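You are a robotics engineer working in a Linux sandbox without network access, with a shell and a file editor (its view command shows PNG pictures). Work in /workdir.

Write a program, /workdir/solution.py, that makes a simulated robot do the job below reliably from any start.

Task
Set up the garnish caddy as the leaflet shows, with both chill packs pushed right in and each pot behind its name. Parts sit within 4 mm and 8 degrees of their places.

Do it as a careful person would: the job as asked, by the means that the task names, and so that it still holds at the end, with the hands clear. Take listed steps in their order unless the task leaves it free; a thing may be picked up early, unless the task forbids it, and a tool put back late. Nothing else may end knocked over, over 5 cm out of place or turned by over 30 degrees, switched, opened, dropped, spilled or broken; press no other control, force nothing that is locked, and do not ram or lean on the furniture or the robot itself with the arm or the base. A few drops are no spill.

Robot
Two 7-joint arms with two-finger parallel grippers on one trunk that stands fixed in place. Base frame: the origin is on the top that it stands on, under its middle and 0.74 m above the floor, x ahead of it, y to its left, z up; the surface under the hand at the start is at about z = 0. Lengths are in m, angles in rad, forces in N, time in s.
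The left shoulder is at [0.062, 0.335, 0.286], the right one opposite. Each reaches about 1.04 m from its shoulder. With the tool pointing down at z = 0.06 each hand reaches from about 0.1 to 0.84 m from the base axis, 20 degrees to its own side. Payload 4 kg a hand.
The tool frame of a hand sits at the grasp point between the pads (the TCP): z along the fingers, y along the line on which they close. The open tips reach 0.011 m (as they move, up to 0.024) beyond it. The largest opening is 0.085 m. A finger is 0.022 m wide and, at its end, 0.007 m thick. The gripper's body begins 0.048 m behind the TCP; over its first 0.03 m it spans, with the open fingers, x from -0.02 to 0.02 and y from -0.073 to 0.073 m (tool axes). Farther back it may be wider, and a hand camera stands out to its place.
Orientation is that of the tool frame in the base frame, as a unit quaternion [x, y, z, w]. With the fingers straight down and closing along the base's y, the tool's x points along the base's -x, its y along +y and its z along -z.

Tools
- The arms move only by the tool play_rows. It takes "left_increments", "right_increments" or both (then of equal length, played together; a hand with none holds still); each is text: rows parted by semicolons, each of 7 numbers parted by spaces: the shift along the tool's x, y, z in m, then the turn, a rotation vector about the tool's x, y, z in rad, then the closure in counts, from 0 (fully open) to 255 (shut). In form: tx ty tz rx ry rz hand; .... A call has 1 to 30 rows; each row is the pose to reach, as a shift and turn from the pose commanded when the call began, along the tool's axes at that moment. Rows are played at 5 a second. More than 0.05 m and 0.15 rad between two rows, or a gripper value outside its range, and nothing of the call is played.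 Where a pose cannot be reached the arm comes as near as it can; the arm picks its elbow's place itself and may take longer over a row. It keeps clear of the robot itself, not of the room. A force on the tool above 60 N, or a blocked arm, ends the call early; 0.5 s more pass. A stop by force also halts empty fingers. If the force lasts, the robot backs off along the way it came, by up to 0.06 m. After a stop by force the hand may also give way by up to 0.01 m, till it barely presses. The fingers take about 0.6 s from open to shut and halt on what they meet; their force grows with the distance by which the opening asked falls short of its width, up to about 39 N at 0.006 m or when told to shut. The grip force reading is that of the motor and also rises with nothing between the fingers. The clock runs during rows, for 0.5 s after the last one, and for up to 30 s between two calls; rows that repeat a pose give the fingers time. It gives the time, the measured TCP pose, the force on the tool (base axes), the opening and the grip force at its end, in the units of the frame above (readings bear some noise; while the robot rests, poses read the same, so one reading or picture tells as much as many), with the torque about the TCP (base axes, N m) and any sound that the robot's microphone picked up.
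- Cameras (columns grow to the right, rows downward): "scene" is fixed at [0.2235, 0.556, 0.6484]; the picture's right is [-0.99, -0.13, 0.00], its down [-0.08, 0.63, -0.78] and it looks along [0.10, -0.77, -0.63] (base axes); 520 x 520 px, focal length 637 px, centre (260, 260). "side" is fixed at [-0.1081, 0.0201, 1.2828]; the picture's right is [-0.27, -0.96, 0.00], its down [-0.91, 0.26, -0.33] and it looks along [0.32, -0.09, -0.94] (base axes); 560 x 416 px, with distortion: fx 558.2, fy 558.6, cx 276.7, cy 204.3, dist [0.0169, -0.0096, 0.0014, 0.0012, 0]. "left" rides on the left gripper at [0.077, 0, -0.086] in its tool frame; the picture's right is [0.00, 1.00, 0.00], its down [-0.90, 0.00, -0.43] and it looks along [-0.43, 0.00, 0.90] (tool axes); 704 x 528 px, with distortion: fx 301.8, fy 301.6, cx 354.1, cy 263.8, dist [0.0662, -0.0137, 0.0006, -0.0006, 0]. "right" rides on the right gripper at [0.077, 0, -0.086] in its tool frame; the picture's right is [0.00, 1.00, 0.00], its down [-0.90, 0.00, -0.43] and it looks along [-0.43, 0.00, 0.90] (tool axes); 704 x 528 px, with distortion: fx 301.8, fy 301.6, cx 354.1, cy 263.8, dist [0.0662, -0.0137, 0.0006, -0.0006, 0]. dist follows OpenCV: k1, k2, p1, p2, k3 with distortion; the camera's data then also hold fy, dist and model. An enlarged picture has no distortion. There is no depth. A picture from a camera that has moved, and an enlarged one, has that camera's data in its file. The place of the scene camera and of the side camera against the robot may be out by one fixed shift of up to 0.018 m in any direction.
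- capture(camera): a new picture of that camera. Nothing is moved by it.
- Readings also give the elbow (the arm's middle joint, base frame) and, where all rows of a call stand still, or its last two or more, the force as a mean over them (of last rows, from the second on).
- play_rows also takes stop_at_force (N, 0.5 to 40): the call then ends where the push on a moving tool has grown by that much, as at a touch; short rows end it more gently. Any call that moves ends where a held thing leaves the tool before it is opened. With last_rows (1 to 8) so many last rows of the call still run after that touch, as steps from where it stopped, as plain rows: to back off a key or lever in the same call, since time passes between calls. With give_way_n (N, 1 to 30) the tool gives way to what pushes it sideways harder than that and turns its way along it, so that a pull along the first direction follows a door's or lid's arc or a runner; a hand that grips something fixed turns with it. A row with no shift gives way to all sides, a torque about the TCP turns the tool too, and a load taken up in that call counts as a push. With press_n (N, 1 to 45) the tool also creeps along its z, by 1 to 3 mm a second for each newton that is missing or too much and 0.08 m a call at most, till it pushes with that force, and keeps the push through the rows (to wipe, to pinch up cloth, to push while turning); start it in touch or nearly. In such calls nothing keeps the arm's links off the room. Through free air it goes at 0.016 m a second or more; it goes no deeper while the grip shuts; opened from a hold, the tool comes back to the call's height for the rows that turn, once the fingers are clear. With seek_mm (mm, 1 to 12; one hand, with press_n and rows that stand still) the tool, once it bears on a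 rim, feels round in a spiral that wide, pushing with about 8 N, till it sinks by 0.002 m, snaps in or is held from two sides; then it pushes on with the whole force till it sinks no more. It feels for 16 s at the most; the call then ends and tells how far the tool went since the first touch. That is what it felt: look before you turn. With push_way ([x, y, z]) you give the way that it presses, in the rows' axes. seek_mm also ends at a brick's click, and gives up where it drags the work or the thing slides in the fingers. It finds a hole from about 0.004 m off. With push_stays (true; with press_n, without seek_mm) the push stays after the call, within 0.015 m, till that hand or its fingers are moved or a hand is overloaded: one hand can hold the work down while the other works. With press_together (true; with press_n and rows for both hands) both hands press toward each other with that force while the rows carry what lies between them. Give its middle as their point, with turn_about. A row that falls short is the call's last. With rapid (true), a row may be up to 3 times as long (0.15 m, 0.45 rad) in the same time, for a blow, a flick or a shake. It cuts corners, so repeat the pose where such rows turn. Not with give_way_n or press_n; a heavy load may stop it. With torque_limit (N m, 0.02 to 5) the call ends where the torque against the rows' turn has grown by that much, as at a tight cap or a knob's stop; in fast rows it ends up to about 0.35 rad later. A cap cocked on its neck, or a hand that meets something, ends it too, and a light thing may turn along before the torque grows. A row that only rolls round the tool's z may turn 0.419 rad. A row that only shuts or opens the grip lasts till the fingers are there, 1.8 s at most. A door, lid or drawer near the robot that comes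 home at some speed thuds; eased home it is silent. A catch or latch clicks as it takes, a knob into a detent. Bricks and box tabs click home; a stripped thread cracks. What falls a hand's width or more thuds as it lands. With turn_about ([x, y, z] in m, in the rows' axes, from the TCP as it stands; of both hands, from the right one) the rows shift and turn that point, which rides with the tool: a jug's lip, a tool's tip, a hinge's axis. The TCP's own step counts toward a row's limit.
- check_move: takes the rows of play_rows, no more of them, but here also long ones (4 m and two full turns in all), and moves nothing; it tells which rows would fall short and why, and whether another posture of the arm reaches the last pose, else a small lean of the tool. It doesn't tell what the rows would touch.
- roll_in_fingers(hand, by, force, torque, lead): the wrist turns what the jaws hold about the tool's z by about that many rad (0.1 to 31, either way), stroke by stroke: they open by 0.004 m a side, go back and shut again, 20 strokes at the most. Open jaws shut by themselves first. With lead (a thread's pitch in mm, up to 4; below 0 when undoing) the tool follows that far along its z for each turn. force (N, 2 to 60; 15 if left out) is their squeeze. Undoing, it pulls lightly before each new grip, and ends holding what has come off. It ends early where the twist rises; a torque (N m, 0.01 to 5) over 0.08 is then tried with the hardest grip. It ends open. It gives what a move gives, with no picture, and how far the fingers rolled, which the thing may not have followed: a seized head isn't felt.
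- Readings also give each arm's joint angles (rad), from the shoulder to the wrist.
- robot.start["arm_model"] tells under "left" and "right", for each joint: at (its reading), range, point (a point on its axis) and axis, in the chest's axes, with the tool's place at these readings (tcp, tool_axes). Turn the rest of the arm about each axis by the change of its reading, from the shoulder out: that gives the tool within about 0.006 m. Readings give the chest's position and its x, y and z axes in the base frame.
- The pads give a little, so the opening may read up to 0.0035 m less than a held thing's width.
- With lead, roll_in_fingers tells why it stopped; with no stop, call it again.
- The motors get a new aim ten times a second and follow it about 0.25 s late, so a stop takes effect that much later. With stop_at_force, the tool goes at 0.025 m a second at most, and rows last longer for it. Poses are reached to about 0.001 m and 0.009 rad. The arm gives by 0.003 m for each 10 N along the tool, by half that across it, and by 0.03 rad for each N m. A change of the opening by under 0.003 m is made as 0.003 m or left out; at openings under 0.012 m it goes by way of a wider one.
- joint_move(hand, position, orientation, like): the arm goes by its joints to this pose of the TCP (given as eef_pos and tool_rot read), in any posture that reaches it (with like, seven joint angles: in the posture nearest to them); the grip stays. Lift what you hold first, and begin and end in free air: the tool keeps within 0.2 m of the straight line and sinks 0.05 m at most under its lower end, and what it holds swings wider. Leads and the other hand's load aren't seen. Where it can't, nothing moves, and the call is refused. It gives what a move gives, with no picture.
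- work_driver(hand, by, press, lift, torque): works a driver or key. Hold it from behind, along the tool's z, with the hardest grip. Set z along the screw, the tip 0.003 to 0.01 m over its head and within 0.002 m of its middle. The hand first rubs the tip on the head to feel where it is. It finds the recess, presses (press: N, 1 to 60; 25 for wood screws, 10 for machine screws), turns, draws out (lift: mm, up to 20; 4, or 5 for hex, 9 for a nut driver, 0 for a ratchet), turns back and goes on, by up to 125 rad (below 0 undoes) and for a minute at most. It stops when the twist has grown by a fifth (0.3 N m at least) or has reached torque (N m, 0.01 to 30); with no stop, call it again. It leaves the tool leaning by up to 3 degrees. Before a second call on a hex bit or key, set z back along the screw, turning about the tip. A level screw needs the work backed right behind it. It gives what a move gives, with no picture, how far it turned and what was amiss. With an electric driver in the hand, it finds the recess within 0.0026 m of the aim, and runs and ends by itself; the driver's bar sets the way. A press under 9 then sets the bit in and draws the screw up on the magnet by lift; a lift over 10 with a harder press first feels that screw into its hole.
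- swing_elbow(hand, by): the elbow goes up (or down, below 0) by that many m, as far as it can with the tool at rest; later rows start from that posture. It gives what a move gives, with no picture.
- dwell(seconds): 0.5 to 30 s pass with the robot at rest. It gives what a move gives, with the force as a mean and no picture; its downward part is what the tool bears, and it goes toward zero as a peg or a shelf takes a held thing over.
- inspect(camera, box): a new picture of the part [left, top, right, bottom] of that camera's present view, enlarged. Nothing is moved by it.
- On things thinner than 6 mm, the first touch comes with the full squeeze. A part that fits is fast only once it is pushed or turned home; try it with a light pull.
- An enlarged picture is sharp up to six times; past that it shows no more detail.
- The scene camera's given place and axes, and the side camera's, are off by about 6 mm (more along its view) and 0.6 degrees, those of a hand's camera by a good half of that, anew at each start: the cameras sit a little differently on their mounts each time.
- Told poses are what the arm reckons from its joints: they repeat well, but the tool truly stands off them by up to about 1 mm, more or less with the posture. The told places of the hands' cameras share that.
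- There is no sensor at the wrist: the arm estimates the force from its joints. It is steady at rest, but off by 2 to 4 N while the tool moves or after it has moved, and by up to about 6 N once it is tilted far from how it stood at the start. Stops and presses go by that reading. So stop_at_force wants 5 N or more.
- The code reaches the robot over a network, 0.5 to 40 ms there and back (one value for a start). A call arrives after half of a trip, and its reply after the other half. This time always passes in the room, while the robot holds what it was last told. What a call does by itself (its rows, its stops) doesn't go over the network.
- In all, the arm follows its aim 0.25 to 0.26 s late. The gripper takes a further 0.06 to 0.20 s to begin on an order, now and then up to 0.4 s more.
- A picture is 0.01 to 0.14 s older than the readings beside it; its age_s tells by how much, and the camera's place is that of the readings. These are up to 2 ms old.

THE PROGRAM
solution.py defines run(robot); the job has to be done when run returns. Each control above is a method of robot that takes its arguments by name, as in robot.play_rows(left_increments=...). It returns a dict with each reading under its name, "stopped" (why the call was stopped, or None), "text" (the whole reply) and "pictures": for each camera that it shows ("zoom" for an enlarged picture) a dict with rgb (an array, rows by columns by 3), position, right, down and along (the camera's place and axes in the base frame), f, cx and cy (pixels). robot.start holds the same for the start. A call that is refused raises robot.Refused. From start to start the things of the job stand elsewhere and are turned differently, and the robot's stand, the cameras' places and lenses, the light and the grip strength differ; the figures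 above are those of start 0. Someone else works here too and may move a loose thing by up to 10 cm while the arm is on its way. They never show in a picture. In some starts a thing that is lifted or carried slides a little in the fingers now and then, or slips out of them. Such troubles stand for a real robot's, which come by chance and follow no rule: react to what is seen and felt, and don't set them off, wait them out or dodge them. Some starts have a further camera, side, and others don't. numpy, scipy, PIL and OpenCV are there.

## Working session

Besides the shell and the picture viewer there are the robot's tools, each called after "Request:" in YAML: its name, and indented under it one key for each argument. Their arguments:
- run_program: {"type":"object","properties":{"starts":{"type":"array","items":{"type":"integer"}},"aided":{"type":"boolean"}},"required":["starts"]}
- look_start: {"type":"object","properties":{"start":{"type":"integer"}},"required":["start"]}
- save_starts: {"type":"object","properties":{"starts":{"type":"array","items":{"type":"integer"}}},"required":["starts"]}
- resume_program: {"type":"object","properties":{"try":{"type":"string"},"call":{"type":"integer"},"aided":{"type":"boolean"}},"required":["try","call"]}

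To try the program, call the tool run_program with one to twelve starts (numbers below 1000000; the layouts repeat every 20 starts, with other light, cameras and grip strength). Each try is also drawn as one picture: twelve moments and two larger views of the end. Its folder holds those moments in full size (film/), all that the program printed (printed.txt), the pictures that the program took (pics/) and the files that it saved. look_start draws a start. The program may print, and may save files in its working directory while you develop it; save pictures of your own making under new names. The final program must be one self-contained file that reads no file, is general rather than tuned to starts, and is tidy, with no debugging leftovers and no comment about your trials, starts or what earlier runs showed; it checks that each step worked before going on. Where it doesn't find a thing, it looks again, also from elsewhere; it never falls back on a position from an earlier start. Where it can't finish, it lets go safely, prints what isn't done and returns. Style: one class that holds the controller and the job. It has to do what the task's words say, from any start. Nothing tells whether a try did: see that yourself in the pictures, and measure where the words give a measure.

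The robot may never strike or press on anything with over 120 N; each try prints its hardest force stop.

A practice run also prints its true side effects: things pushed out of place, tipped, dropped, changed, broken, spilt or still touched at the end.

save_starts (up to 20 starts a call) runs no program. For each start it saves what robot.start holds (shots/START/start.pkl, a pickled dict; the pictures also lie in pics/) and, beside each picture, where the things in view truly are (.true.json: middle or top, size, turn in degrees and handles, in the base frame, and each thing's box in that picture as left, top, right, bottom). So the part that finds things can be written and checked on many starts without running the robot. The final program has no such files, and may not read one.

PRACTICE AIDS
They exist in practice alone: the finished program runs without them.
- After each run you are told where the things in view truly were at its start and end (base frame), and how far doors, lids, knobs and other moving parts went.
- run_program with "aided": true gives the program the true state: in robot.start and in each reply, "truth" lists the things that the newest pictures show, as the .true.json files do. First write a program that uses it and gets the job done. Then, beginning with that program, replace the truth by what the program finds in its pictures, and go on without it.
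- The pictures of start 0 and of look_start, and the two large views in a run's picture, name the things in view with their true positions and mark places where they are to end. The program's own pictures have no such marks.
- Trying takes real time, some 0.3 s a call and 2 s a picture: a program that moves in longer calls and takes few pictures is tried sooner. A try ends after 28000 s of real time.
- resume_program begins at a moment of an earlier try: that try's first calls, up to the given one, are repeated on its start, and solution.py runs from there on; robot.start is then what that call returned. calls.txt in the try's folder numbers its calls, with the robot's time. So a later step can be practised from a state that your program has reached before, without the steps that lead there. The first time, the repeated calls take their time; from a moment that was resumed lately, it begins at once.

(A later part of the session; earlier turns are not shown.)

```bash
cd /workdir && cat src/a_head.py
```

```text
"""Set up the garnish caddy as its leaflet shows.

Lengths are in mm and angles in degrees, except where they pass to or from the robot. A pose is
a 4x4 matrix in the base frame. A thing's own frame sits at the middle of its underside; the
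caddy's x runs toward its ring and its y toward its back.
"""
import contextlib
import functools
import itertools
from types import SimpleNamespace as Record

import cv2
import numpy as np
from numpy.linalg import inv, norm
from scipy.ndimage import gaussian_filter, maximum_filter
from scipy.optimize import least_squares
from scipy.spatial.distance import cdist
from scipy.spatial.transform import Rotation

HANDS = ('left', 'right')
BOARD_TOP = 12.0
WALL = -480.0
UP = np.array([0.0, 0.0, 1.0])


# ---------------------------------------------------------------- geometry

def frame(x=0.0, y=0.0, z=0.0, yaw=0.0, pitch=0.0, roll=0.0):
    pose = np.eye(4)
    pose[:3, :3] = Rotation.from_euler('ZYX', [yaw, pitch, roll], degrees=True).as_matrix()
    pose[:3, 3] = x, y, z
    return pose


def apply(pose, points):
    return np.asarray(points) @ pose[:3, :3].T + pose[:3, 3]


def shifted(pose, shift):
    pose = pose.copy()
    pose[:3, 3] += shift
    return pose


def turned(pose, turn):
    """The pose turned about its own origin by a rotation vector in base axes."""
    pose = pose.copy()
    pose[:3, :3] = Rotation.from_rotvec(turn, degrees=True).as_matrix() @ pose[:3, :3]
    return pose


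def difference(pose, origin):
    """Shift and rotation vector, in base axes, that take origin to pose."""
    turn = Rotation.from_matrix(pose[:3, :3] @ origin[:3, :3].T).as_rotvec(degrees=True)
    return pose[:3, 3] - origin[:3, 3], turn


def spin_of(pose, origin):
    """The part about the vertical of the turn that takes origin to pose."""
    quaternion = Rotation.from_matrix(pose[:3, :3] @ origin[:3, :3].T).as_quat()
    return wrap(2 * np.degrees(np.arctan2(quaternion[2], quaternion[3])))


def unit(vectors):
    return vectors / np.maximum(norm(vectors, axis=-1, keepdims=True), 1e-9)


def dot(a, b):
    return (a * b).sum(-1)


def wrap(angle):
    return (angle + 180) % 360 - 180


def yaw_of(pose):
    return np.degrees(np.arctan2(pose[1, 0], pose[0, 0]))


def tilt_of(pose):
    return np.degrees(np.arccos(np.clip(pose[2, 2], -1, 1)))


def grid(*axes):
    return np.stack(np.meshgrid(*axes, indexing='ij'), -1).reshape(-1, len(axes)).astype(float)


def box(half_x, half_y, bottom, top, x=0.0, y=0.0):
    return [[x - half_x, y - half_y, bottom], [x + half_x, y + half_y, top]]


def walls(half_x, half_y, thick, bottom, top):
    return [wall for side in (-1, 1) for wall in (
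        box(half_x, thick / 2, bottom, top, y=side * (half_y - thick / 2)),
        box(thick / 2, half_y, bottom, top, x=side * (half_x - thick / 2)))]


def skin(boxes, spacing=6.0):
    """Points that cover the surfaces of boxes."""
    points = []
    for low, high in np.asarray(boxes, float):
        full = grid(*(np.linspace(a, b, int((b - a) / spacing) + 2) for a, b in zip(low, high)))
        points.append(full[((full == low) | (full == high)).any(1)])
    return np.vstack(points)


def gap_to(points, pose, boxes):
    """Distance of each point from the nearest of the boxes at pose, below 0 inside one."""
    local = apply(inv(pose), points)[..., None, :]
    excess = np.maximum(boxes[:, 0] - local, local - boxes[:, 1])
    return (norm(np.maximum(excess, 0), axis=-1) + np.minimum(excess.max(-1), 0)).min(-1)


def least_gap(points, solids):
    """Distance of each point from the table and the nearest of the solids (pose, boxes)."""
    return np.min([gap_to(points, *solid) for solid in solids] + [points[..., 2]], axis=0)


def shaded(points, eye, pose, boxes):
    """Which points the boxes at pose hide from the eye."""
    back = inv(pose)
    local = apply(back, points)
    ray = unit(apply(back, eye) - local)[:, None] + 1e-9
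    near = (boxes[:, 0] + 0.3 - local[:, None]) / ray
    far = (boxes[:, 1] - 0.3 - local[:, None]) / ray
    enter, leave = np.minimum(near, far).max(-1), np.maximum(near, far).min(-1)
    return (leave > np.maximum(enter, 1.0)).any(1)


# ---------------------------------------------------------------- the arms and grippers

DOWN = np.diag([-1.0, 1.0, -1.0, 1.0])
SPARE = 8.0
MOST_LEAN = 63.0


def tip_reach(opening):
    """How far the fingertips stand beyond the TCP."""
    return 24 - 57.15 + np.sqrt(57.15 ** 2 - (opening / 2 - 5.8) ** 2)


def finger_boxes(opening):
    tip, inner = tip_reach(opening), opening / 2
    boxes = [box(20, 73, -78, -48)]
    for side in (-1, 1):
        boxes += [box(11, 3.7, tip - 38, tip, y=side * (inner + 3.7)),
                  box(11, 5, tip - 24, tip - 8, y=side * (inner + 7)),
                  box(13.5, 7.5, tip - 70, tip - 24, y=side * (inner + 8.5)),
                  box(15, 9, tip - 72, tip - 43, y=side * (inner + 22))]
    return np.array(boxes)


WRIST_BOXES = np.array([box(45, 60, -220, -78), box(48, 48, -350, -220),
                        box(25, 45, -130, -76, x=66), box(8, 45, -130, -92, x=94)], float)


@functools.cache
def hand_skin(opening):
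    return np.vstack([skin(finger_boxes(opening), 5), skin(WRIST_BOXES, 20)])


@functools.cache
def hand_corners(width):
    """The corners of a hand that is shut on a width, and of one that is opened from it."""
    return skin([*finger_boxes(width), *finger_boxes(width + SPARE), *WRIST_BOXES], 999)


def pinch(width, half_x, half_z, **place):
    """Two opposite faces: their distance, and the plane between them, with y across it."""
    return Record(width=width, place=frame(**place), half=np.array([half_x, 0, half_z]))


def pinching_tools(shape, pose, floor):
    """Tool poses that take a thing by two faces from above, the fingertips at most touching the
    floor. Those of one family differ by no more than a shift."""
    for faces, angle in itertools.product(shape.pinches, range(0, 360, 15)):
        plane = pose @ faces.place
        if abs(plane[2, 1]) > 0.7 or tilt_of(plane @ frame(pitch=angle) @ DOWN) > MOST_LEAN:
            continue
        tip, upward = tip_reach(faces.width), UP - plane[2, 1] * plane[:3, 1]
        dense = grid(np.linspace(-1, 1, 15), [0], np.linspace(-1, 1, 61)) * faces.half
        anchors = grid(np.linspace(-1, 1, 5), [0], np.linspace(-1, 1, 5))
        anchors = np.unique(anchors * np.maximum(faces.half - 6, 0), axis=0)
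        for anchor, depth, yaw in itertools.product(anchors, (4, 10), (0, 180)):
            tool = plane @ frame(*anchor, pitch=angle) @ frame(z=depth - tip, yaw=yaw)
            sunk = -least_gap(apply(tool, hand_corners(faces.width)), [floor]).min()
            tool = shifted(tool, upward / upward[2] * max(0, sunk))
            x, _, z = apply(inv(tool) @ plane, dense).T
            touched = (np.abs(x) < 11) & (z < tip) & (z > tip - 35)
            area = 4 * faces.half[0] * faces.half[2] * touched.mean()
            gap = gap_to(apply(pose, shape.skin), tool, finger_boxes(faces.width + SPARE)).min()
            if area > 4 and gap > 2:
                lever = apply(plane, dense[touched].mean(0)) - apply(pose, shape.patch[:3])
                yield Record(tool=tool, grip=inv(tool) @ pose, width=faces.width,
                             family=(id(faces), angle, yaw), room=None,
                             cost=400 / np.sqrt(min(area, 200)) + norm(lever))


def grip(width, tip_height, yaw=0.0, y=0.0, play=0.3):
    """How a thing is taken: its width between the pads, the tool's pose in its frame, and how far
    it may be turned in the pads, which square up what has flat sides."""
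    return {'width': width, 'play': play,
            'grip': frame(0, y, tip_height + tip_reach(width), yaw) @ DOWN}


def pose_from(position, axes):
    pose = np.eye(4)
    pose[:3, :3] = Rotation.from_matrix(axes).as_matrix()
    pose[:3, 3] = np.asarray(position) * 1000
    return pose


def arm_from(start, hand):
    model = start['arm_model'][hand]
    chest = pose_from(start['chest position'], np.transpose(start['chest axes']))
    points = apply(chest, np.array(model['point']) * 1000)
    return Record(at=np.array(model['at']), limits=np.array(model['range']), points=points,
                  axes=unit(np.array(model['axis']) @ chest[:3, :3].T), shoulder=points[1],
                  tool=chest @ pose_from(model['tcp'], np.transpose(model['tool_axes'])),
                  side=1 if hand == 'right' else -1)


def arm_at(arm, joints):
    """The tool's pose at these joint angles (rad), and the joints' places and axes."""
    moved, points, axes = np.eye(4), [], []
    for point, axis, angle in zip(arm.points, arm.axes, joints - arm.at):
        points.append(apply(moved, point))
        axes.append(moved[:3, :3] @ axis)
        link = np.eye(4)
        link[:3, :3] = cv2.Rodrigues(axis * angle)[0]
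        link[:3, 3] = point - link[:3, :3] @ point
        moved = moved @ link
    return moved @ arm.tool, np.array(points), np.array(axes)


def links(arm, joints):
    """Points along the middle of an arm."""
    tool, points, _ = arm_at(arm, joints)
    return np.vstack(np.linspace(points, np.vstack([points[1:], tool[:3, 3]]), 6))


def wrist_from_shoulder(arm, tool):
    return apply(tool, [0, 0, -310]) - arm.shoulder


def heading(arm, tool):
    x, y, _ = wrist_from_shoulder(arm, tool)
    return np.degrees(np.arctan2(y, x))


def solve_joints(arm, tool, swivel):
    """Joint angles (rad) that reach a pose with the third one given and with a margin, or None."""
    way = heading(arm, tool)
    roll = wrap(180 + arm.side * (spin_of(tool, DOWN) - way))
    joints = np.radians([arm.side * way, 17, swivel, 97, 0, 63, roll])
    free = [0, 1, 3, 4, 5, 6]
    for _ in range(30):
        pose, points, axes = arm_at(arm, joints)
        shift, turn = difference(tool, pose)
        error = np.r_[shift / 1000, np.radians(turn)]
        if np.abs(error).max() < 1e-3:
            joints[6] = np.radians(wrap(np.degrees(joints[6])))
            inside = (joints > arm.limits[:, 0] + 0.03) & (joints < arm.limits[:, 1] - 0.03)
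            clear = points[:, 1].min() > WALL + 70 and joints[5] > 0.4
            return joints if inside.all() and clear and abs(joints[6]) < 2.75 else None
        slopes = np.c_[np.cross(axes, pose[:3, 3] - points) / 1000, axes][free].T
        change = slopes.T @ np.linalg.solve(slopes @ slopes.T + 1e-5 * np.eye(6), error)
        joints[free] += change * min(1, 0.4 / np.abs(change).max())
    return None


def posture(arm, tool):
    """Joint angles that reach a pose with the elbow straight up, where it stays clear of the
    room, or for a leaning tool as near to that as may be; None if there are none."""
    if 252 < norm(wrist_from_shoulder(arm, tool)) < 722:
        for swivel in (0, 30, -30, 60, -60) if tilt_of(tool @ DOWN) > 20 else [0]:
            if (joints := solve_joints(arm, tool, swivel)) is not None:
                return joints
    return None


# ---------------------------------------------------------------- what the things look like
# An edge sample holds six vectors: its place; the edge's direction; the normals of the two faces
# that meet there; the mix of R, G and B that drops by about 1 across it; and three traits: that
# it shows whenever its first face does (else only in the outline), the radius by which it is
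# rounded off, and that it mirrors things and so may be any change of colour.

def rounded(half_x, half_y, radius=0.0, x=0.0, y=0.0, steps=4):
    """Corners of a rounded rectangle, counter-clockwise."""
    corners = []
    for quarter, (sx, sy) in enumerate([(1, 1), (-1, 1), (-1, -1), (1, -1)]):
        for angle in np.radians(90 * quarter + np.linspace(0, 90, steps + 1)):
            corners.append([x + sx * (half_x - radius) + radius * np.cos(angle),
                            y + sy * (half_y - radius) + radius * np.sin(angle)])
    corners = np.array(corners)
    return corners[norm(corners - np.roll(corners, 1, 0), axis=1) > 1e-6]


def circle(radius, x=0.0):
    return rounded(radius, radius, radius, x, steps=8)


def edge(start, end, first, second, mix, spacing, traits=(0, 0, 0), least=1):
    start, end = np.asarray(start, float), np.asarray(end, float)
    count = max(least, round(norm(end - start) / spacing))
    return [[start + (k + 0.5) / count * (end - start), unit(end - start), first, second, mix,
             traits] for k in range(count)]


def sides_of(corners, height):
    corners = np.c_[corners, np.full(len(corners), height)]
    ends = np.roll(corners, -1, 0)
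    return zip(corners, ends, unit(np.cross(ends - corners, UP)))


def outline(corners, bottom, top, mix, spacing=3.0, bevels=(0, 0)):
    """Edges of an upright prism, with the radii of those on top and, if given, underneath."""
    sides, rise, samples = list(sides_of(corners, top)), UP * (top - bottom), []
    for (start, end, out), (_, _, before) in zip(sides, sides[-1:] + sides):
        samples += edge(start - rise, start, before, out, mix, spacing)
        for drop, normal, bevel in zip((0, rise), (UP, -UP), bevels):
            samples += edge(start - drop, end - drop, normal, out, mix, spacing, (0, bevel, 0))
    return samples


def face(corners, height, mix, spacing=3.0, least=1, hole=False):
    """Edges of a level face that is brighter than what is seen around it."""
    return [sample for start, end, out in sides_of(corners, height) for sample in
            edge(start, end, UP, -out if hole else out, mix, spacing, (1, 0, 0), least)]


def shape(edges, boxes, tint, patch, **more):
    """tint: ranges of hue, saturation and value; patch: middle and radius of what is so tinted;
    turns, stands: the turns about the vertical, and the others, that leave the thing the same;
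    lies: its poses on a side; mouth: half the width and the height of an open top; in_hand,
    fallen: the shape with other edges, for when it is held or lies any way up."""
    boxes = np.array(boxes, float)
    low, high = boxes[:, 0].min(0), boxes[:, 1].max(0)
    return Record(**{'edges': np.array(edges, float), 'boxes': boxes, 'skin': skin(boxes),
                     'middle': (low + high) / 2, 'half': (high - low) / 2,
                     'radius': norm(high - low) / 2, 'tint': tint, 'patch': np.array(patch, float),
                     'opaque': True, 'turns': [frame()], 'stands': [frame()], 'lies': [],
                     'pinches': [], 'mouth': None, 'in_hand': None, 'fallen': None, **more})


def on_sides(height, turns):
    return {'turns': turns, 'lies': [frame(-25, 0, height, pitch=90) @ turn for turn in turns]}


def with_edges(shape, edges):
    return Record(**{**vars(shape), 'edges': np.array(edges, float)})


METAL = np.array([0.0, 0.2, 0.8]) / 90
DARK = np.array([0.0, -0.5, -0.5]) / 50
SLOTS = (-53.6, 0.0, 53.6)
CELLS = (-80.4, -26.8, 26.8, 80.4)
BAYS = (-54.5, 54.5)
RING = 140.0
LINER_TOP = 55.5


def caddy_shape():
    edges = outline(rounded(113.7, 33.5), 6, 50, DARK, 6, [0])
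    ends = [-109.7] + [slot + side * 2.1 for slot in SLOTS for side in (-1, 1)] + [109.7]
< truncated lines 367-576 >
...ard, mixes, share = edges_seen(view, shape, pose, blockers)
            offset, strength, pixel = match(view, points, outward, mixes, reach)
            slopes.append(np.c_[outward @ axes,
                                np.radians(np.cross(points - middle, outward)) @ axes])
            offsets.append(offset)
            weights.append(np.clip((strength - 0.08) / 0.25, 0, 1) / (0.25 + pixel ** 2))
            found.append((strength > 0.15) & (np.abs(offset) < 0.5 + 0.9 * pixel))
            shares.append(share)
        slopes, offsets, weights, found = map(np.concatenate, (slopes, offsets, weights, found))
        if len(found) < 8:
            return Record(pose=prior, support=0.0, share=0.0)
        away = np.r_[(middle - apply(prior, shape.middle)) @ axes,
                     difference(pose, prior)[1] @ axes]
        change = np.zeros(6)
        for scale in reach * np.array([0.6, 0.3, 0.2]):
            trust = weights / (1 + ((offsets - slopes @ change) / scale) ** 2) / max(reach, 1)
            change = np.linalg.solve(slopes.T @ (slopes * trust[:, None]) + stiffness,
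                                     slopes.T @ (trust * offsets) - stiffness @ away)
        pose = turned(pose, axes @ change[3:])
        pose = shifted(pose, middle + axes @ change[:3] - apply(pose, shape.middle))
    return Record(pose=pose, support=found.mean(), share=max(shares))


def scan(views, shape, poses, shifts, blockers, width):
    """Try all the poses with all the shifts; gives (score, pose) for each pose, best first."""
    results = []
    for pose in poses:
        score = np.zeros(len(shifts))
        for view in views:
            points, outward, mixes, _ = edges_seen(view, shape, pose, blockers)
            every = slice(None, None, len(points) // (70 if len(views) == 1 else 30) + 1)
            points, outward, mixes = points[every] + shifts[:, None], outward[every], mixes[every]
            if len(outward) >= 8:
                change = (colours(view, points - width * outward)
                          - colours(view, points + width * outward))
                score += np.clip(contrast(change, mixes), -0.2, 0.6).mean(1)
        if score.any():
            results.append((score.max(), shifted(pose, shifts[score.argmax()])))
    return sorted(results, key=lambda result: -result[0])


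def slid_pose(views, shape, pose, blockers):
    """Fit a held thing, which is still at pose unless it has sunk or swung between the pads."""
    tool = views[0].tool
    pivot, axes = tool @ frame(z=tip_reach(views[0].opening) - 8), tool[:3, :3]
    best, starts = fit(views, shape, pose, blockers, FIXED, 0.9), [pose]
    if best.support < 0.8:
        swung = [pivot @ frame(yaw=yaw, pitch=pitch) @ inv(pivot) @ pose
                 for pitch in range(-30, 31, 3)
                 for yaw in (range(-12, 13, 2) if shape.play > 1 else [0])]
        for poses, across in ([pose], [0]), (swung, [0]), (swung, np.arange(-8, 9, 2)):
            shifts = grid(across, np.arange(2.4 * shape.half.min() + 16)) @ [axes[:, 0], -UP]
            starts += [start for _, start in scan(views[:1], shape, poses, shifts, blockers, 1.2)[:2]]
    merit, spread = best.support + 0.08, np.array([1, 0.5, 5, 0.3, 8, shape.play])
    for start in starts:
        found = fit(views, shape, start, blockers, spread, 2, axes)
        shift, turn = difference(found.pose @ inv(pose) @ pivot, pivot)
        doubt = 0.02 * (norm(shift[:2]) + max(0, shift[2])) + 0.003 * norm(shift) + 0.01 * norm(turn)
        if found.support - doubt > merit:
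            best, merit = found, found.support - doubt
    return best


def patches(view, shape, height, region, blockers, count=4):
    """Places at a height, within region (pose, half sizes), where the shape's tint shows."""
    pose, (half_x, half_y) = region
    xs, ys = np.arange(-half_x, half_x, 3), np.arange(-half_y, half_y, 3)
    points = apply(pose, grid(xs, ys, [0]))
    points[:, 2] = height
    mask = tinted(colours(view, points.reshape(len(xs), len(ys), 3)), shape.tint).ravel()
    mask[mask] = in_sight(view, points[mask], blockers)
    mask = mask.reshape(len(xs), len(ys)).astype(np.float32)
    sigma = shape.patch[3] / 3
    blob = (cv2.GaussianBlur(mask, (0, 0), 0.6 * sigma, borderType=cv2.BORDER_CONSTANT)
            - 0.6 * cv2.GaussianBlur(mask, (0, 0), 1.4 * sigma, borderType=cv2.BORDER_CONSTANT))
    peaks = np.flatnonzero((blob == cv2.dilate(blob, np.ones((9, 9)))) & (blob > 0.1))
    return points[sorted(peaks, key=lambda k: -blob.flat[k])[:count]]


def tint_share(view, shape, pose, blockers):
    """How much of the thing's patch shows its tint."""
    radius = min(shape.patch[3], 30) * 0.6
    points = apply(pose, grid(*[np.linspace(-radius, radius, 7)] * 2, [0]) + shape.patch[:3])
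    points = points[in_sight(view, points, blockers)]
    return tinted(colours(view, points), shape.tint).mean() if len(points) else 0.0


def search(view, shape, region, blockers, level=BOARD_TOP):
    """All likely poses of a shape that rests at a level, best first."""
    stride = min(15.0, np.degrees(7 / shape.radius))
    reach = min(0.5 * shape.patch[3], 30)
    shifts = grid(*[np.arange(-reach, reach + 1, 3)] * 2, [0])
    results = []
    for place in patches(view, shape, level + shape.patch[2], region, blockers):
        poses = [frame(*place, yaw) @ frame(*-shape.patch[:3])
                 for yaw in np.arange(0, 360 / len(shape.turns), stride)]
        for _, pose in scan([view], shape, poses, shifts, blockers, 2.5)[:2]:
            found = fit([view], shape, pose, blockers, ON_TOP, 5)
            found.merit = (found.support * min(1, found.share / 0.6)
                           * min(1, tint_share(view, shape, found.pose, blockers) / 0.4))
            found.level, found.holder = level, None
            if not shape.mouth or openness([view], shape, found.pose, blockers) >= OPEN:
                results.append(found)
    return sorted(results, key=lambda found: -found.merit)


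def openness(views, shape, pose, blockers):
    """How restless the colours are where the thing's mouth should be; closed faces are even."""
    half, height = shape.mouth
    points = apply(pose, grid(*[np.linspace(-half, half, 9)] * 2, [height]))
    values = []
    for view in views:
        facing = unit(view.camera[:3, 3] - points[40]) @ pose[:3, 2]
        if facing > 0.17 and (seen := in_sight(view, points, blockers)).mean() > 0.5:
            rgb = np.where(seen[:, None], colours(view, points), np.nan).reshape(9, 9, 3)
            bends = [np.abs(np.diff(rgb, 2, axis)).ravel() for axis in (0, 1)]
            values.append(np.nanmean(np.concatenate(bends)) / np.nanmean(rgb))
    return np.median(values) if values else OPEN


def lump_poses(views, shape, around, solids):
    """Rough poses of a tinted thing that may lie any way up, where all views show its tint."""
    span = np.arange(-220, 221, 5)
    points = grid(around[0] + span, around[1] + span, np.arange(5, 126, 5))
    votes = [np.where(np.isnan(rgb[..., 0]), 0.55, tinted(rgb, shape.tint))
             for rgb in (colours(view, points.reshape(len(span) ** 2, -1, 3)) for view in views)]
    hull = np.mean(votes, axis=0).ravel() ** 4
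    for pose, boxes in solids:
        likely = np.flatnonzero(hull > 0.1)
        hull[likely[gap_to(points[likely], pose, boxes) < 3]] = 0
    hull = gaussian_filter(hull.reshape(len(span), len(span), -1), min(shape.patch[3], 27) / 10,
                           mode='constant')
    peaks = np.flatnonzero((hull == maximum_filter(hull, 9)) & (hull > 0.5 * hull.max()))
    turns = [frame(yaw=way, pitch=tilt) @ frame(yaw=yaw - way)
             for tilt in range(0, 91 if shape.mouth else 37, 18)
             for way in np.linspace(0, 360, int(19 * np.sin(np.radians(tilt))) + 1, endpoint=False)
             for yaw in np.arange(0, 360 / len(shape.turns), 15 if shape.radius < 50 else 10)]
    shifts = grid([-6, -3, 0, 3, 6], [-6, -3, 0, 3, 6], [-12, -6, 0, 6, 12])
    for peak in sorted(peaks, key=lambda k: -hull.flat[k])[:3]:
        poses = [frame(*points[peak]) @ turn @ frame(*-shape.patch[:3]) for turn in turns]
        yield [pose for _, pose in scan(views, shape, poses, shifts, [], 3)[:5]]


def doubled(directions):
    """Directions in a picture as unit vectors that are the same for both ways along a line."""
    angles = 2 * np.arctan2(directions[..., 1], directions[..., 0])
    return np.stack([np.cos(angles), np.sin(angles)], -1)


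def line_view(view):
    """A view that holds, in place of colours, the directions of its straight edges; with the rays
    to the ends of the long ones."""
    grey = np.clip(18 * np.sqrt(view.rgb.mean(-1)), 0, 255).astype(np.uint8)
    lines = cv2.createLineSegmentDetector(quant=1.0).detect(grey)[0].reshape(-1, 2, 2)
    lengths = norm(lines[:, 0] - lines[:, 1], axis=1)
    canvas = np.zeros(view.rgb.shape, np.float32)
    for line in lines[[k for k in lengths.argsort() if lengths[k] > 9]]:
        cv2.line(canvas, *line.round().astype(int).tolist(),
                 (*doubled(line[1] - line[0]).tolist(), 1), 3)
    flat = (lines[lengths > 18].reshape(-1, 1, 2) - view.centre) / view.focus
    flat = cv2.undistortPoints(flat, np.eye(3), np.asarray(view.dist))[:, 0]
    rays = np.c_[flat, np.ones(len(flat))].reshape(-1, 2, 3) @ view.camera[:3, :3].T
    return Record(**{**vars(view), 'rgb': cv2.GaussianBlur(canvas, (0, 0), 0.8), 'rays': rays})


def line_scores(line_views, starts, ends):
    """How well the views show edges along straight lines."""
    points = starts[:, None] + np.linspace(0.08, 0.92, 7)[:, None] * (ends - starts)[:, None]
    score = 0
    for view in line_views:
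        way = doubled(project(view, ends) - project(view, starts))[:, None]
        seen = np.nan_to_num(colours(view, points))
        score += np.clip(8 * dot(seen[..., :2], way) - 7 * seen[..., 2], 0, 1).mean(1)
    return score / len(line_views)


def straight_edges(line_views, around, length, solids):
    """Straight edges of about a length, placed in space where the other views show them too."""
    heights, found = grid(*[np.arange(0, 120, 2.5)] * 2)[..., None], []
    for view in line_views:
        eye = view.camera[:3, 3]
        for rays in view.rays:
            ends = eye + rays * (heights - eye[2]) / np.minimum(rays[:, 2:], -1e-3)
            ends = ends[(np.abs(norm(ends[:, 0] - ends[:, 1], axis=1) - length + 2) < 4.5)
                        & (norm(ends.mean(1)[:, :2] - around[:2], axis=1) < 125)]
            if len(ends):
                scores = line_scores(line_views, ends[:, 0], ends[:, 1])
                line = np.linspace(*ends[scores.argmax()], 5)
                known = np.median(least_gap(line, solids)) < 1.5
                found.append((scores.max() - 0.4 * known, line[[0, -1]]))
    return [line for _, line in sorted(found, key=lambda item: -item[0])[:40]]


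def plate_poses(views, shape, around, solids):
    """Rough poses of a divider that has a straight edge in the views for one of its sides."""
    views, results = [line_view(view) for view in views], []
    corners = np.array([[0, -29, 0], [0, 29, 0], [0, 29, 44], [0, -29, 44]])
    for length, side in (58, frame()), (44, frame(roll=90) @ frame(y=29, z=-22)):
        swings = np.array([frame(y=slide, pitch=swing) @ side
                           for slide in (-2.5, 0, 2.5) for swing in range(0, 360, 4)])
        outlines = np.array([apply(swing, corners) for swing in swings])
        for start, end in straight_edges(views, around, length, solids):
            x, y, z = unit(end - start)
            base = frame(*(start + end) / 2, np.degrees(np.arctan2(-x, y)), 0,
                         np.degrees(np.arcsin(z)))
            points = apply(base, outlines)
            others = np.roll(points, 1, axis=1)
            seen = line_scores(views, points.reshape(-1, 3), others.reshape(-1, 3)).reshape(-1, 4)
            gaps = least_gap(np.concatenate([(points + others) / 2, points], axis=1), solids)
            seen = np.where(gaps[:, :4] < 0.5, np.minimum(seen, 0.4), seen)
            scores = (np.log(seen + 0.2).sum(1) - 0.5 * np.clip(-gaps - 1.5, 0, 4).sum(1)
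                      - 0.3 * np.clip(gaps.min(1) - 5, 0, 10))
            results.append((scores.max(), base @ swings[scores.argmax()]))
    poses = [pose for _, pose in sorted(results, key=lambda result: -result[0])]
    yield poses[:8]
    yield poses[8:24]


def fallen_pose(views, shape, around, solids, blockers, likely):
    """Fit a thing that may lie any way up near a place, resting on the solids; or None.
    The likely poses are tried first."""
    look, best = shape.fallen or shape, Record(merit=0)
    core = np.vstack([(low + high) / 2 + grid(*[np.linspace(-1, 1, 7)] * 3)
                      * np.maximum((high - low) / 2 - 2, 0) for low, high in shape.boxes])

    def judge(pose):
        found = fit(views, look, pose, blockers, LOOSE, 5)
        inner, outer = (least_gap(apply(found.pose, part), solids) for part in (core, shape.skin))
        found.merit = (found.support * min(1, found.share / 0.6) - np.clip(-inner, 0, 2).mean()
                       - 0.08 * max(0, outer.min() - 3)
                       - norm(found.pose[:2, 3] - around[:2]) / 1500)
        return found

    rough = plate_poses if shape is SHAPES['divider'] else lump_poses
    for poses in itertools.chain([likely], rough(views, look, around, solids)):
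        best = max([best, *map(judge, poses)], key=lambda found: found.merit)
        if best.merit > 0.88:
            break
    if best.merit < 0.5:
        return None
    if shape.mouth:
        return max(best.pose, best.pose @ frame(z=2 * shape.patch[2], pitch=180),
                   key=lambda pose: openness(views, shape, pose, blockers))
    return min((best.pose @ stand for stand in shape.stands), key=tilt_of)


def lens_of(shot):
    return {'focus': np.array([shot['f'], shot.get('fy', shot['f'])]),
            'centre': np.array([shot['cx'], shot['cy']]) - 0.5,
            'dist': shot.get('dist', np.zeros(5))}


def solve_mount(sightings):
    """The correction to a hand camera's told place that makes all its sightings of the caddy
    (told camera pose, caddy pose seen from it) agree; also the caddy's pose and the misfits."""
    corners = grid([-100, 100], [-27, 27], [LINER_TOP])
    seen = [(told, apply(inv(told) @ pose, corners)) for told, pose in sightings]

    def misfit(x):
        mount, caddy = frame(*x[:6]), apply(frame(x[6], x[7], BOARD_TOP, x[8]), corners)
        return np.ravel([apply(told @ mount, local) - caddy for told, local in seen])

    first = sightings[0][1]
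    best = least_squares(lambda x: np.r_[misfit(x), x[:3] / 20, x[3:6] / 2],
                         np.r_[np.zeros(6), first[:2, 3], yaw_of(first)], loss='soft_l1')
    x = best.x
    worst = np.abs(misfit(x)).reshape(len(seen), -1).max(1)
    return frame(*x[:6]), frame(x[6], x[7], BOARD_TOP, x[8]), worst
```

```bash
cd /workdir && cat mk.sh && cat src/c_dev.py && cat src/d_drop.py && cat tmp/ed.py && wc -l src/*.py
```

```text
#!/bin/bash
cd /workdir/src; if [ "$1" = final ]; then cat a_head.py b_job.py > ../solution.py; else cat a_head.py b_job.py c_dev.py $1 > ../solution.py; fi
python3 -m py_compile ../solution.py && wc -l ../solution.py


# ======================= DEV ONLY
import pickle, time, traceback, functools
np.set_printoptions(suppress=True, precision=2, linewidth=200)
_log = open('log.txt', 'w')
_S = Record(fits=[], q=[], call=0, depth=0, states={}, job=None, truth=None, t0=time.time())
def _pp(T): return None if T is None else np.r_[T[:3, 3], Rotation.from_matrix(T[:3, :3]).as_euler('ZYX', degrees=True)].round(2)
def _P(*a): print(f'[{_S.call} {_S.job.now["t"]:.0f}s]' + ' ' * _S.depth, *a, file=_log, flush=True)
class _Robot:
    def __init__(s, r): s.r = r; s.start = r.start; s.Refused = r.Refused
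    def __getattr__(s, n):
        f = getattr(s.r, n)
        def g(**k):
            try: x = f(**k)
            except s.Refused as e: _P('REFUSED', n, e); raise
            _S.call += 1; _S.truth = x.get('truth')
            if n in ('play_rows', 'joint_move'):
                h = _S.job.hand; ex = [l for l in x['text'].split('\n') if 'heard' in l or 'short' in l]
                if ex or (x['stopped'] and 'as much as' not in x['stopped']): _P('  CALL', (x['stopped'] or '')[:90], ex, 'F', x[h + '_ft_force'], 'at', x[h + '_eef_pos'])
                q = x[h + '_joint angles']
                _S.q.append((_S.call, h, q, x[h + '_elbow'], x[h + '_eef_pos']))
                if x['right_elbow'][1] < -.42 or abs(q[2]) > 1.1: _P('  ELBOW', h, q, x[h + '_elbow'])
            return x
        return g
def _wrap(name, show=None):
    f = getattr(CaddyJob, name)
    def g(s, *a, **k):
        _P('>', name, s.hand, *[x.kind for x in a[:1] if hasattr(x, 'kind')]); _S.depth += 1
        try: r = f(s, *a, **k)
        except Exception as e:
            if not getattr(e, 'told', 0): _P('!! ', name, repr(e)); e.told = 1
            raise
        finally: _S.depth -= 1
        if show: _P('<', name, *show(s, r, *a))
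        return r
    setattr(CaddyJob, name, g)
def _after(name, show):
    f = getattr(CaddyJob, name)
    def g(s, *a, **k):
        r = f(s, *a, **k); x = show(s, r, *a)
        if x: _P(name, *x)
        return r
    setattr(CaddyJob, name, g)
_fit = fit
def fit(views, shape, *a, **k):
    r = _fit(views, shape, *a, **k); _S.fit = r; _S.fits.append(r); return r
_sm = solve_mount
def solve_mount(x):
    r = _sm(x); _P('mount', _pp(r[0]), 'caddy', _pp(r[1]), 'misfit', r[2]); return r
def _pic(s, v, *a):
    _S.states[_S.call] = dict(hand=s.hand, view={**{k: x for k, x in vars(v).items() if k != 'rgb'}, 'white': s.cameras[s.hand].white}, board=s.board, truth=_S.truth, zoom=bool(a),
        things=[(t.kind, t.pose, t.lost, t.level, bool(t.seat)) for t in s.things], held=s.held and (s.things.index(s.held.thing) if 0 else [t is s.held.thing for t in s.things].index(True), s.held.grip, None))
_after('picture', _pic)
_up = CaddyJob.update
def _update(s, t, v):
    p0, l0 = t.pose, t.lost; r = _up(s, t, v)
    if (t.lost != l0 and p0 is not None) or (r and p0 is not None and norm(p0[:2, 3] - t.pose[:2, 3]) > 4): _P('  upd', t.kind, 'LOST' if t.lost else _pp(t.pose)[:4], 'was', None if p0 is None else _pp(p0)[:4])
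    return r
CaddyJob.update = _update
def _tr(s):
    T = _S.truth; T = (T['things'] if isinstance(T, dict) else T) if T else []
    k = {'hood': 'clear hood'}.get(s.held.thing.kind, s.held.thing.kind); m = apply(s.held.thing.pose, s.held.thing.shape.middle)
    T = sorted([t for t in T if t['name'] == k], key=lambda t: norm(np.array(t['centre']) * 1000 - m))
    return f"true-est {((np.array(T[0]['centre']) * 1000 - m) @ s.tool()[:3, :3]).round(1)} tilt {T[0]['tilt']}" if T else ''
_sup = lambda: f'sup {_S.fit.support:.2f}/{_S.fit.share:.2f}'
for n in ('fill', 'survey', 'set_aside', 'put_away', 'put_down', 'free_hand', 'calibrate'): _wrap(n)
_wrap('pick', lambda s, r, *a: (s.hand, 'grip', _pp(s.held.grip), _sup(), _tr(s), 'w', round(s.opening(), 1)))
_after('find_board', lambda s, r: (_pp(s.board), _pp(s.caddy.pose)))
_after('read_names', lambda s, r: [[float(x.place[0, 3]) for x in s.seats[5:9]]])
_cg = CaddyJob.check_grip
def _check_grip(s):
    g = s.held.grip; _S.fits = []
    try: return _cg(s)
    finally: _P('check_grip', s.held.thing.kind, 'SLID ' + str((_pp(inv(g) @ s.held.grip)).round(1)) if np.abs(g - s.held.grip).max() > .1 else '', [round(float(f.support), 2) for f in _S.fits], _tr(s))
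CaddyJob.check_grip = _check_grip
_after('check_caddy', lambda s, r, *a: (_pp(s.caddy.pose)[:4], _sup()))
_after('sits_in', lambda s, r, t, seat, v: (t.kind, r, _pp(inv(s.caddy.pose @ seat.place) @ _S.fit.pose), _sup()))
_after('feel', lambda s, r, e, *a: r and ('touch, short', difference(e, s.tool())[0].round(1).tolist()))
def run(robot):
    j = _S.job = CaddyJob(_Robot(robot))
    try: j.run()
    except Exception: traceback.print_exc(); _P(traceback.format_exc())
    finally: pickle.dump(_S.states, open('states.pkl', 'wb')); pickle.dump(_S.q, open('q.pkl', 'wb')); _P('END real', round(time.time() - _S.t0), 'cpu', round(time.process_time()))


# ======================= DEV ONLY: drop things on purpose and take pictures of where they land
import os, random
def _views(j, P, tag):
    out = []
    j.set_opening(85.3)
    for bearing, r, z in [(0, 0, 200), (0, 120, 165), (90, 120, 165), (180, 120, 165), (270, 120, 165)]:
        eye = apply(frame(*P[:2], z, bearing), [r, 0, 0])
        for yaw in (0, 45, -45, 90, -90, 180) if r == 0 else (0, 45, -45, 80, -80):
            tool = frame(*eye, bearing + yaw + 180) @ frame(77) @ DOWN
            q = posture(j.arms[j.hand], tool)
            if q is not None and q[1] > 0.0 and j.room(j.hand, tool, None, hand_skin(85)) > 10:
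                try: j.travel(tool)
                except RuntimeError as e: _P('view failed', e); break
                j.picture(); out.append(_S.call); break
    _S.states[out[0]]['drop'] = dict(tag, calls=out, P=P)
    T = [t for c in out for t in (_S.states[c]['truth']['things'] if isinstance(_S.states[c]['truth'], dict) else _S.states[c]['truth']) if t['name'] == {'hood': 'clear hood'}.get(tag['kind'], tag['kind'])]
    T = sorted(T, key=lambda t: norm(np.array(t['centre'][:2]) * 1000 - P[:2]))
    _P('DROP', tag, P.round(), [(t['centre'], t['yaw'], t['tilt']) for t in T[:1]], len(out))
def _drop(j, thing, goal, rng, liked=None):
    j.pick(thing, lambda: goal, liked)
    end = j.tool_for(goal); h = max(j.carrying_height(end), end[2, 3] + 10); t = j.tool()
    top = shifted(t, UP * (h - t[2, 3])); rows = j.path(t, top, 12); n = len(rows)
    rows += j.path(top, shifted(end, UP * (h - end[2, 3])), 25)
    k = rng.randrange(min(3, len(rows) - 1), min(len(rows), n + 4)) if rng.random() < .55 else rng.randrange(n - 1, len(rows))
    if k > 20: j.play(rows[:k - 8]); rows = rows[k - 8:]; k0, k = k, 8
    else: k0 = k
    j.held = None; back = inv(j.tool()); txt = []; j.set_opening(thing.shape.width + 5)
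    for i, p in enumerate((rows + rows[-1:] * 3)[:k + 2]):
        s, r = difference(back @ p, np.eye(4)); txt.append(' '.join(f'{v:.5f}' for v in np.r_[s / 1000, np.radians(r)]) + f' {j.closure[j.hand] if i >= k else 255}')
    P = apply(j.tool(), [0, 0, 0]); g = inv(j.tool()) @ thing.pose
    j.now = j.robot.play_rows(**{j.hand + '_increments': '; '.join(txt)})
    thing.pose = j.tool() @ g; thing.lost = True
    j.play([j.tool()] * 3); j.rise()
    _views(j, apply(thing.pose, thing.shape.middle), dict(kind=thing.kind, row=k0, lift=n, index=[t is thing for t in j.things].index(True)))
    thing.dropped = True
def run(robot):
    j = _S.job = CaddyJob(_Robot(robot)); s = int(''.join(c for c in os.getcwd().split('start')[-1] if c.isdigit()) or 0) if 'start' in os.getcwd() else int(robot.start['left_eef_pos'][0] * 1e4 + robot.start['pictures']['left']['f'] * 100)
    rng = random.Random(s); mode = s % 3; _P('seed', s, 'mode', mode)
    try:
        for j.hand in HANDS[::-1]: j.swing_to(PARKS[j.hand])
        j.take_hand(j.hand); j.survey(); j.read_names()
        def attempt(f, *a):
            try: f(*a)
            except (RuntimeError, j.robot.Refused) as e: _P('!! skip', e); j.free_hand(); j.look()
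        def drop(seat):
            T = [t for t in j.things if t.kind == seat.kind and not t.seat and not t.lost and not hasattr(t, 'dropped')]
            if not T: return
            goal = j.caddy.pose @ (frame(seat.place[0, 3], PACK_STAGED, 0) if seat.kind == 'chill pack' else seat.place)
            t = min(T, key=lambda t: norm(t.pose[:2, 3] - goal[:2, 3])); t.dropped = True
            _drop(j, t, goal, rng)
        plan = {0: 'DD--D---- D'.replace(' ', '') + '-', 1: '--PPPDDDDDD', 2: '--DDD---DDD'}[mode]
        plan = {0: 'DDDDD----D-', 1: '--PPPDDDDDD', 2: '--DDDPDPDDD'}[mode]
        for seat, what in zip(j.seats, plan):
            if what == 'D': attempt(drop, seat)
            if what == 'P': attempt(j.fill, seat)
    except Exception: traceback.print_exc(); _P(traceback.format_exc())
    finally: pickle.dump(_S.states, open('states.pkl', 'wb')); _P('END real', round(time.time() - _S.t0))
class Ed:
    def __init__(s,f): s.f='/workdir/src/'+f; s.s=open(s.f).read()
    def rep(s,a,b):
        assert s.s.count(a)==1,(s.s.count(a),a[:80]); s.s=s.s.replace(a,b)
    def cut(s,a,b,new):
        assert s.s.count(a)==1,(s.s.count(a),a); i=s.s.index(a); j=s.s.index(b,i+len(a)); s.s=s.s[:i]+new+s.s[j:]
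    def save(s): open(s.f,'w').write(s.s)
  844 src/a_head.py
  917 src/b_job.py
   84 src/c_dev.py
   59 src/d_drop.py
 1904 total
```

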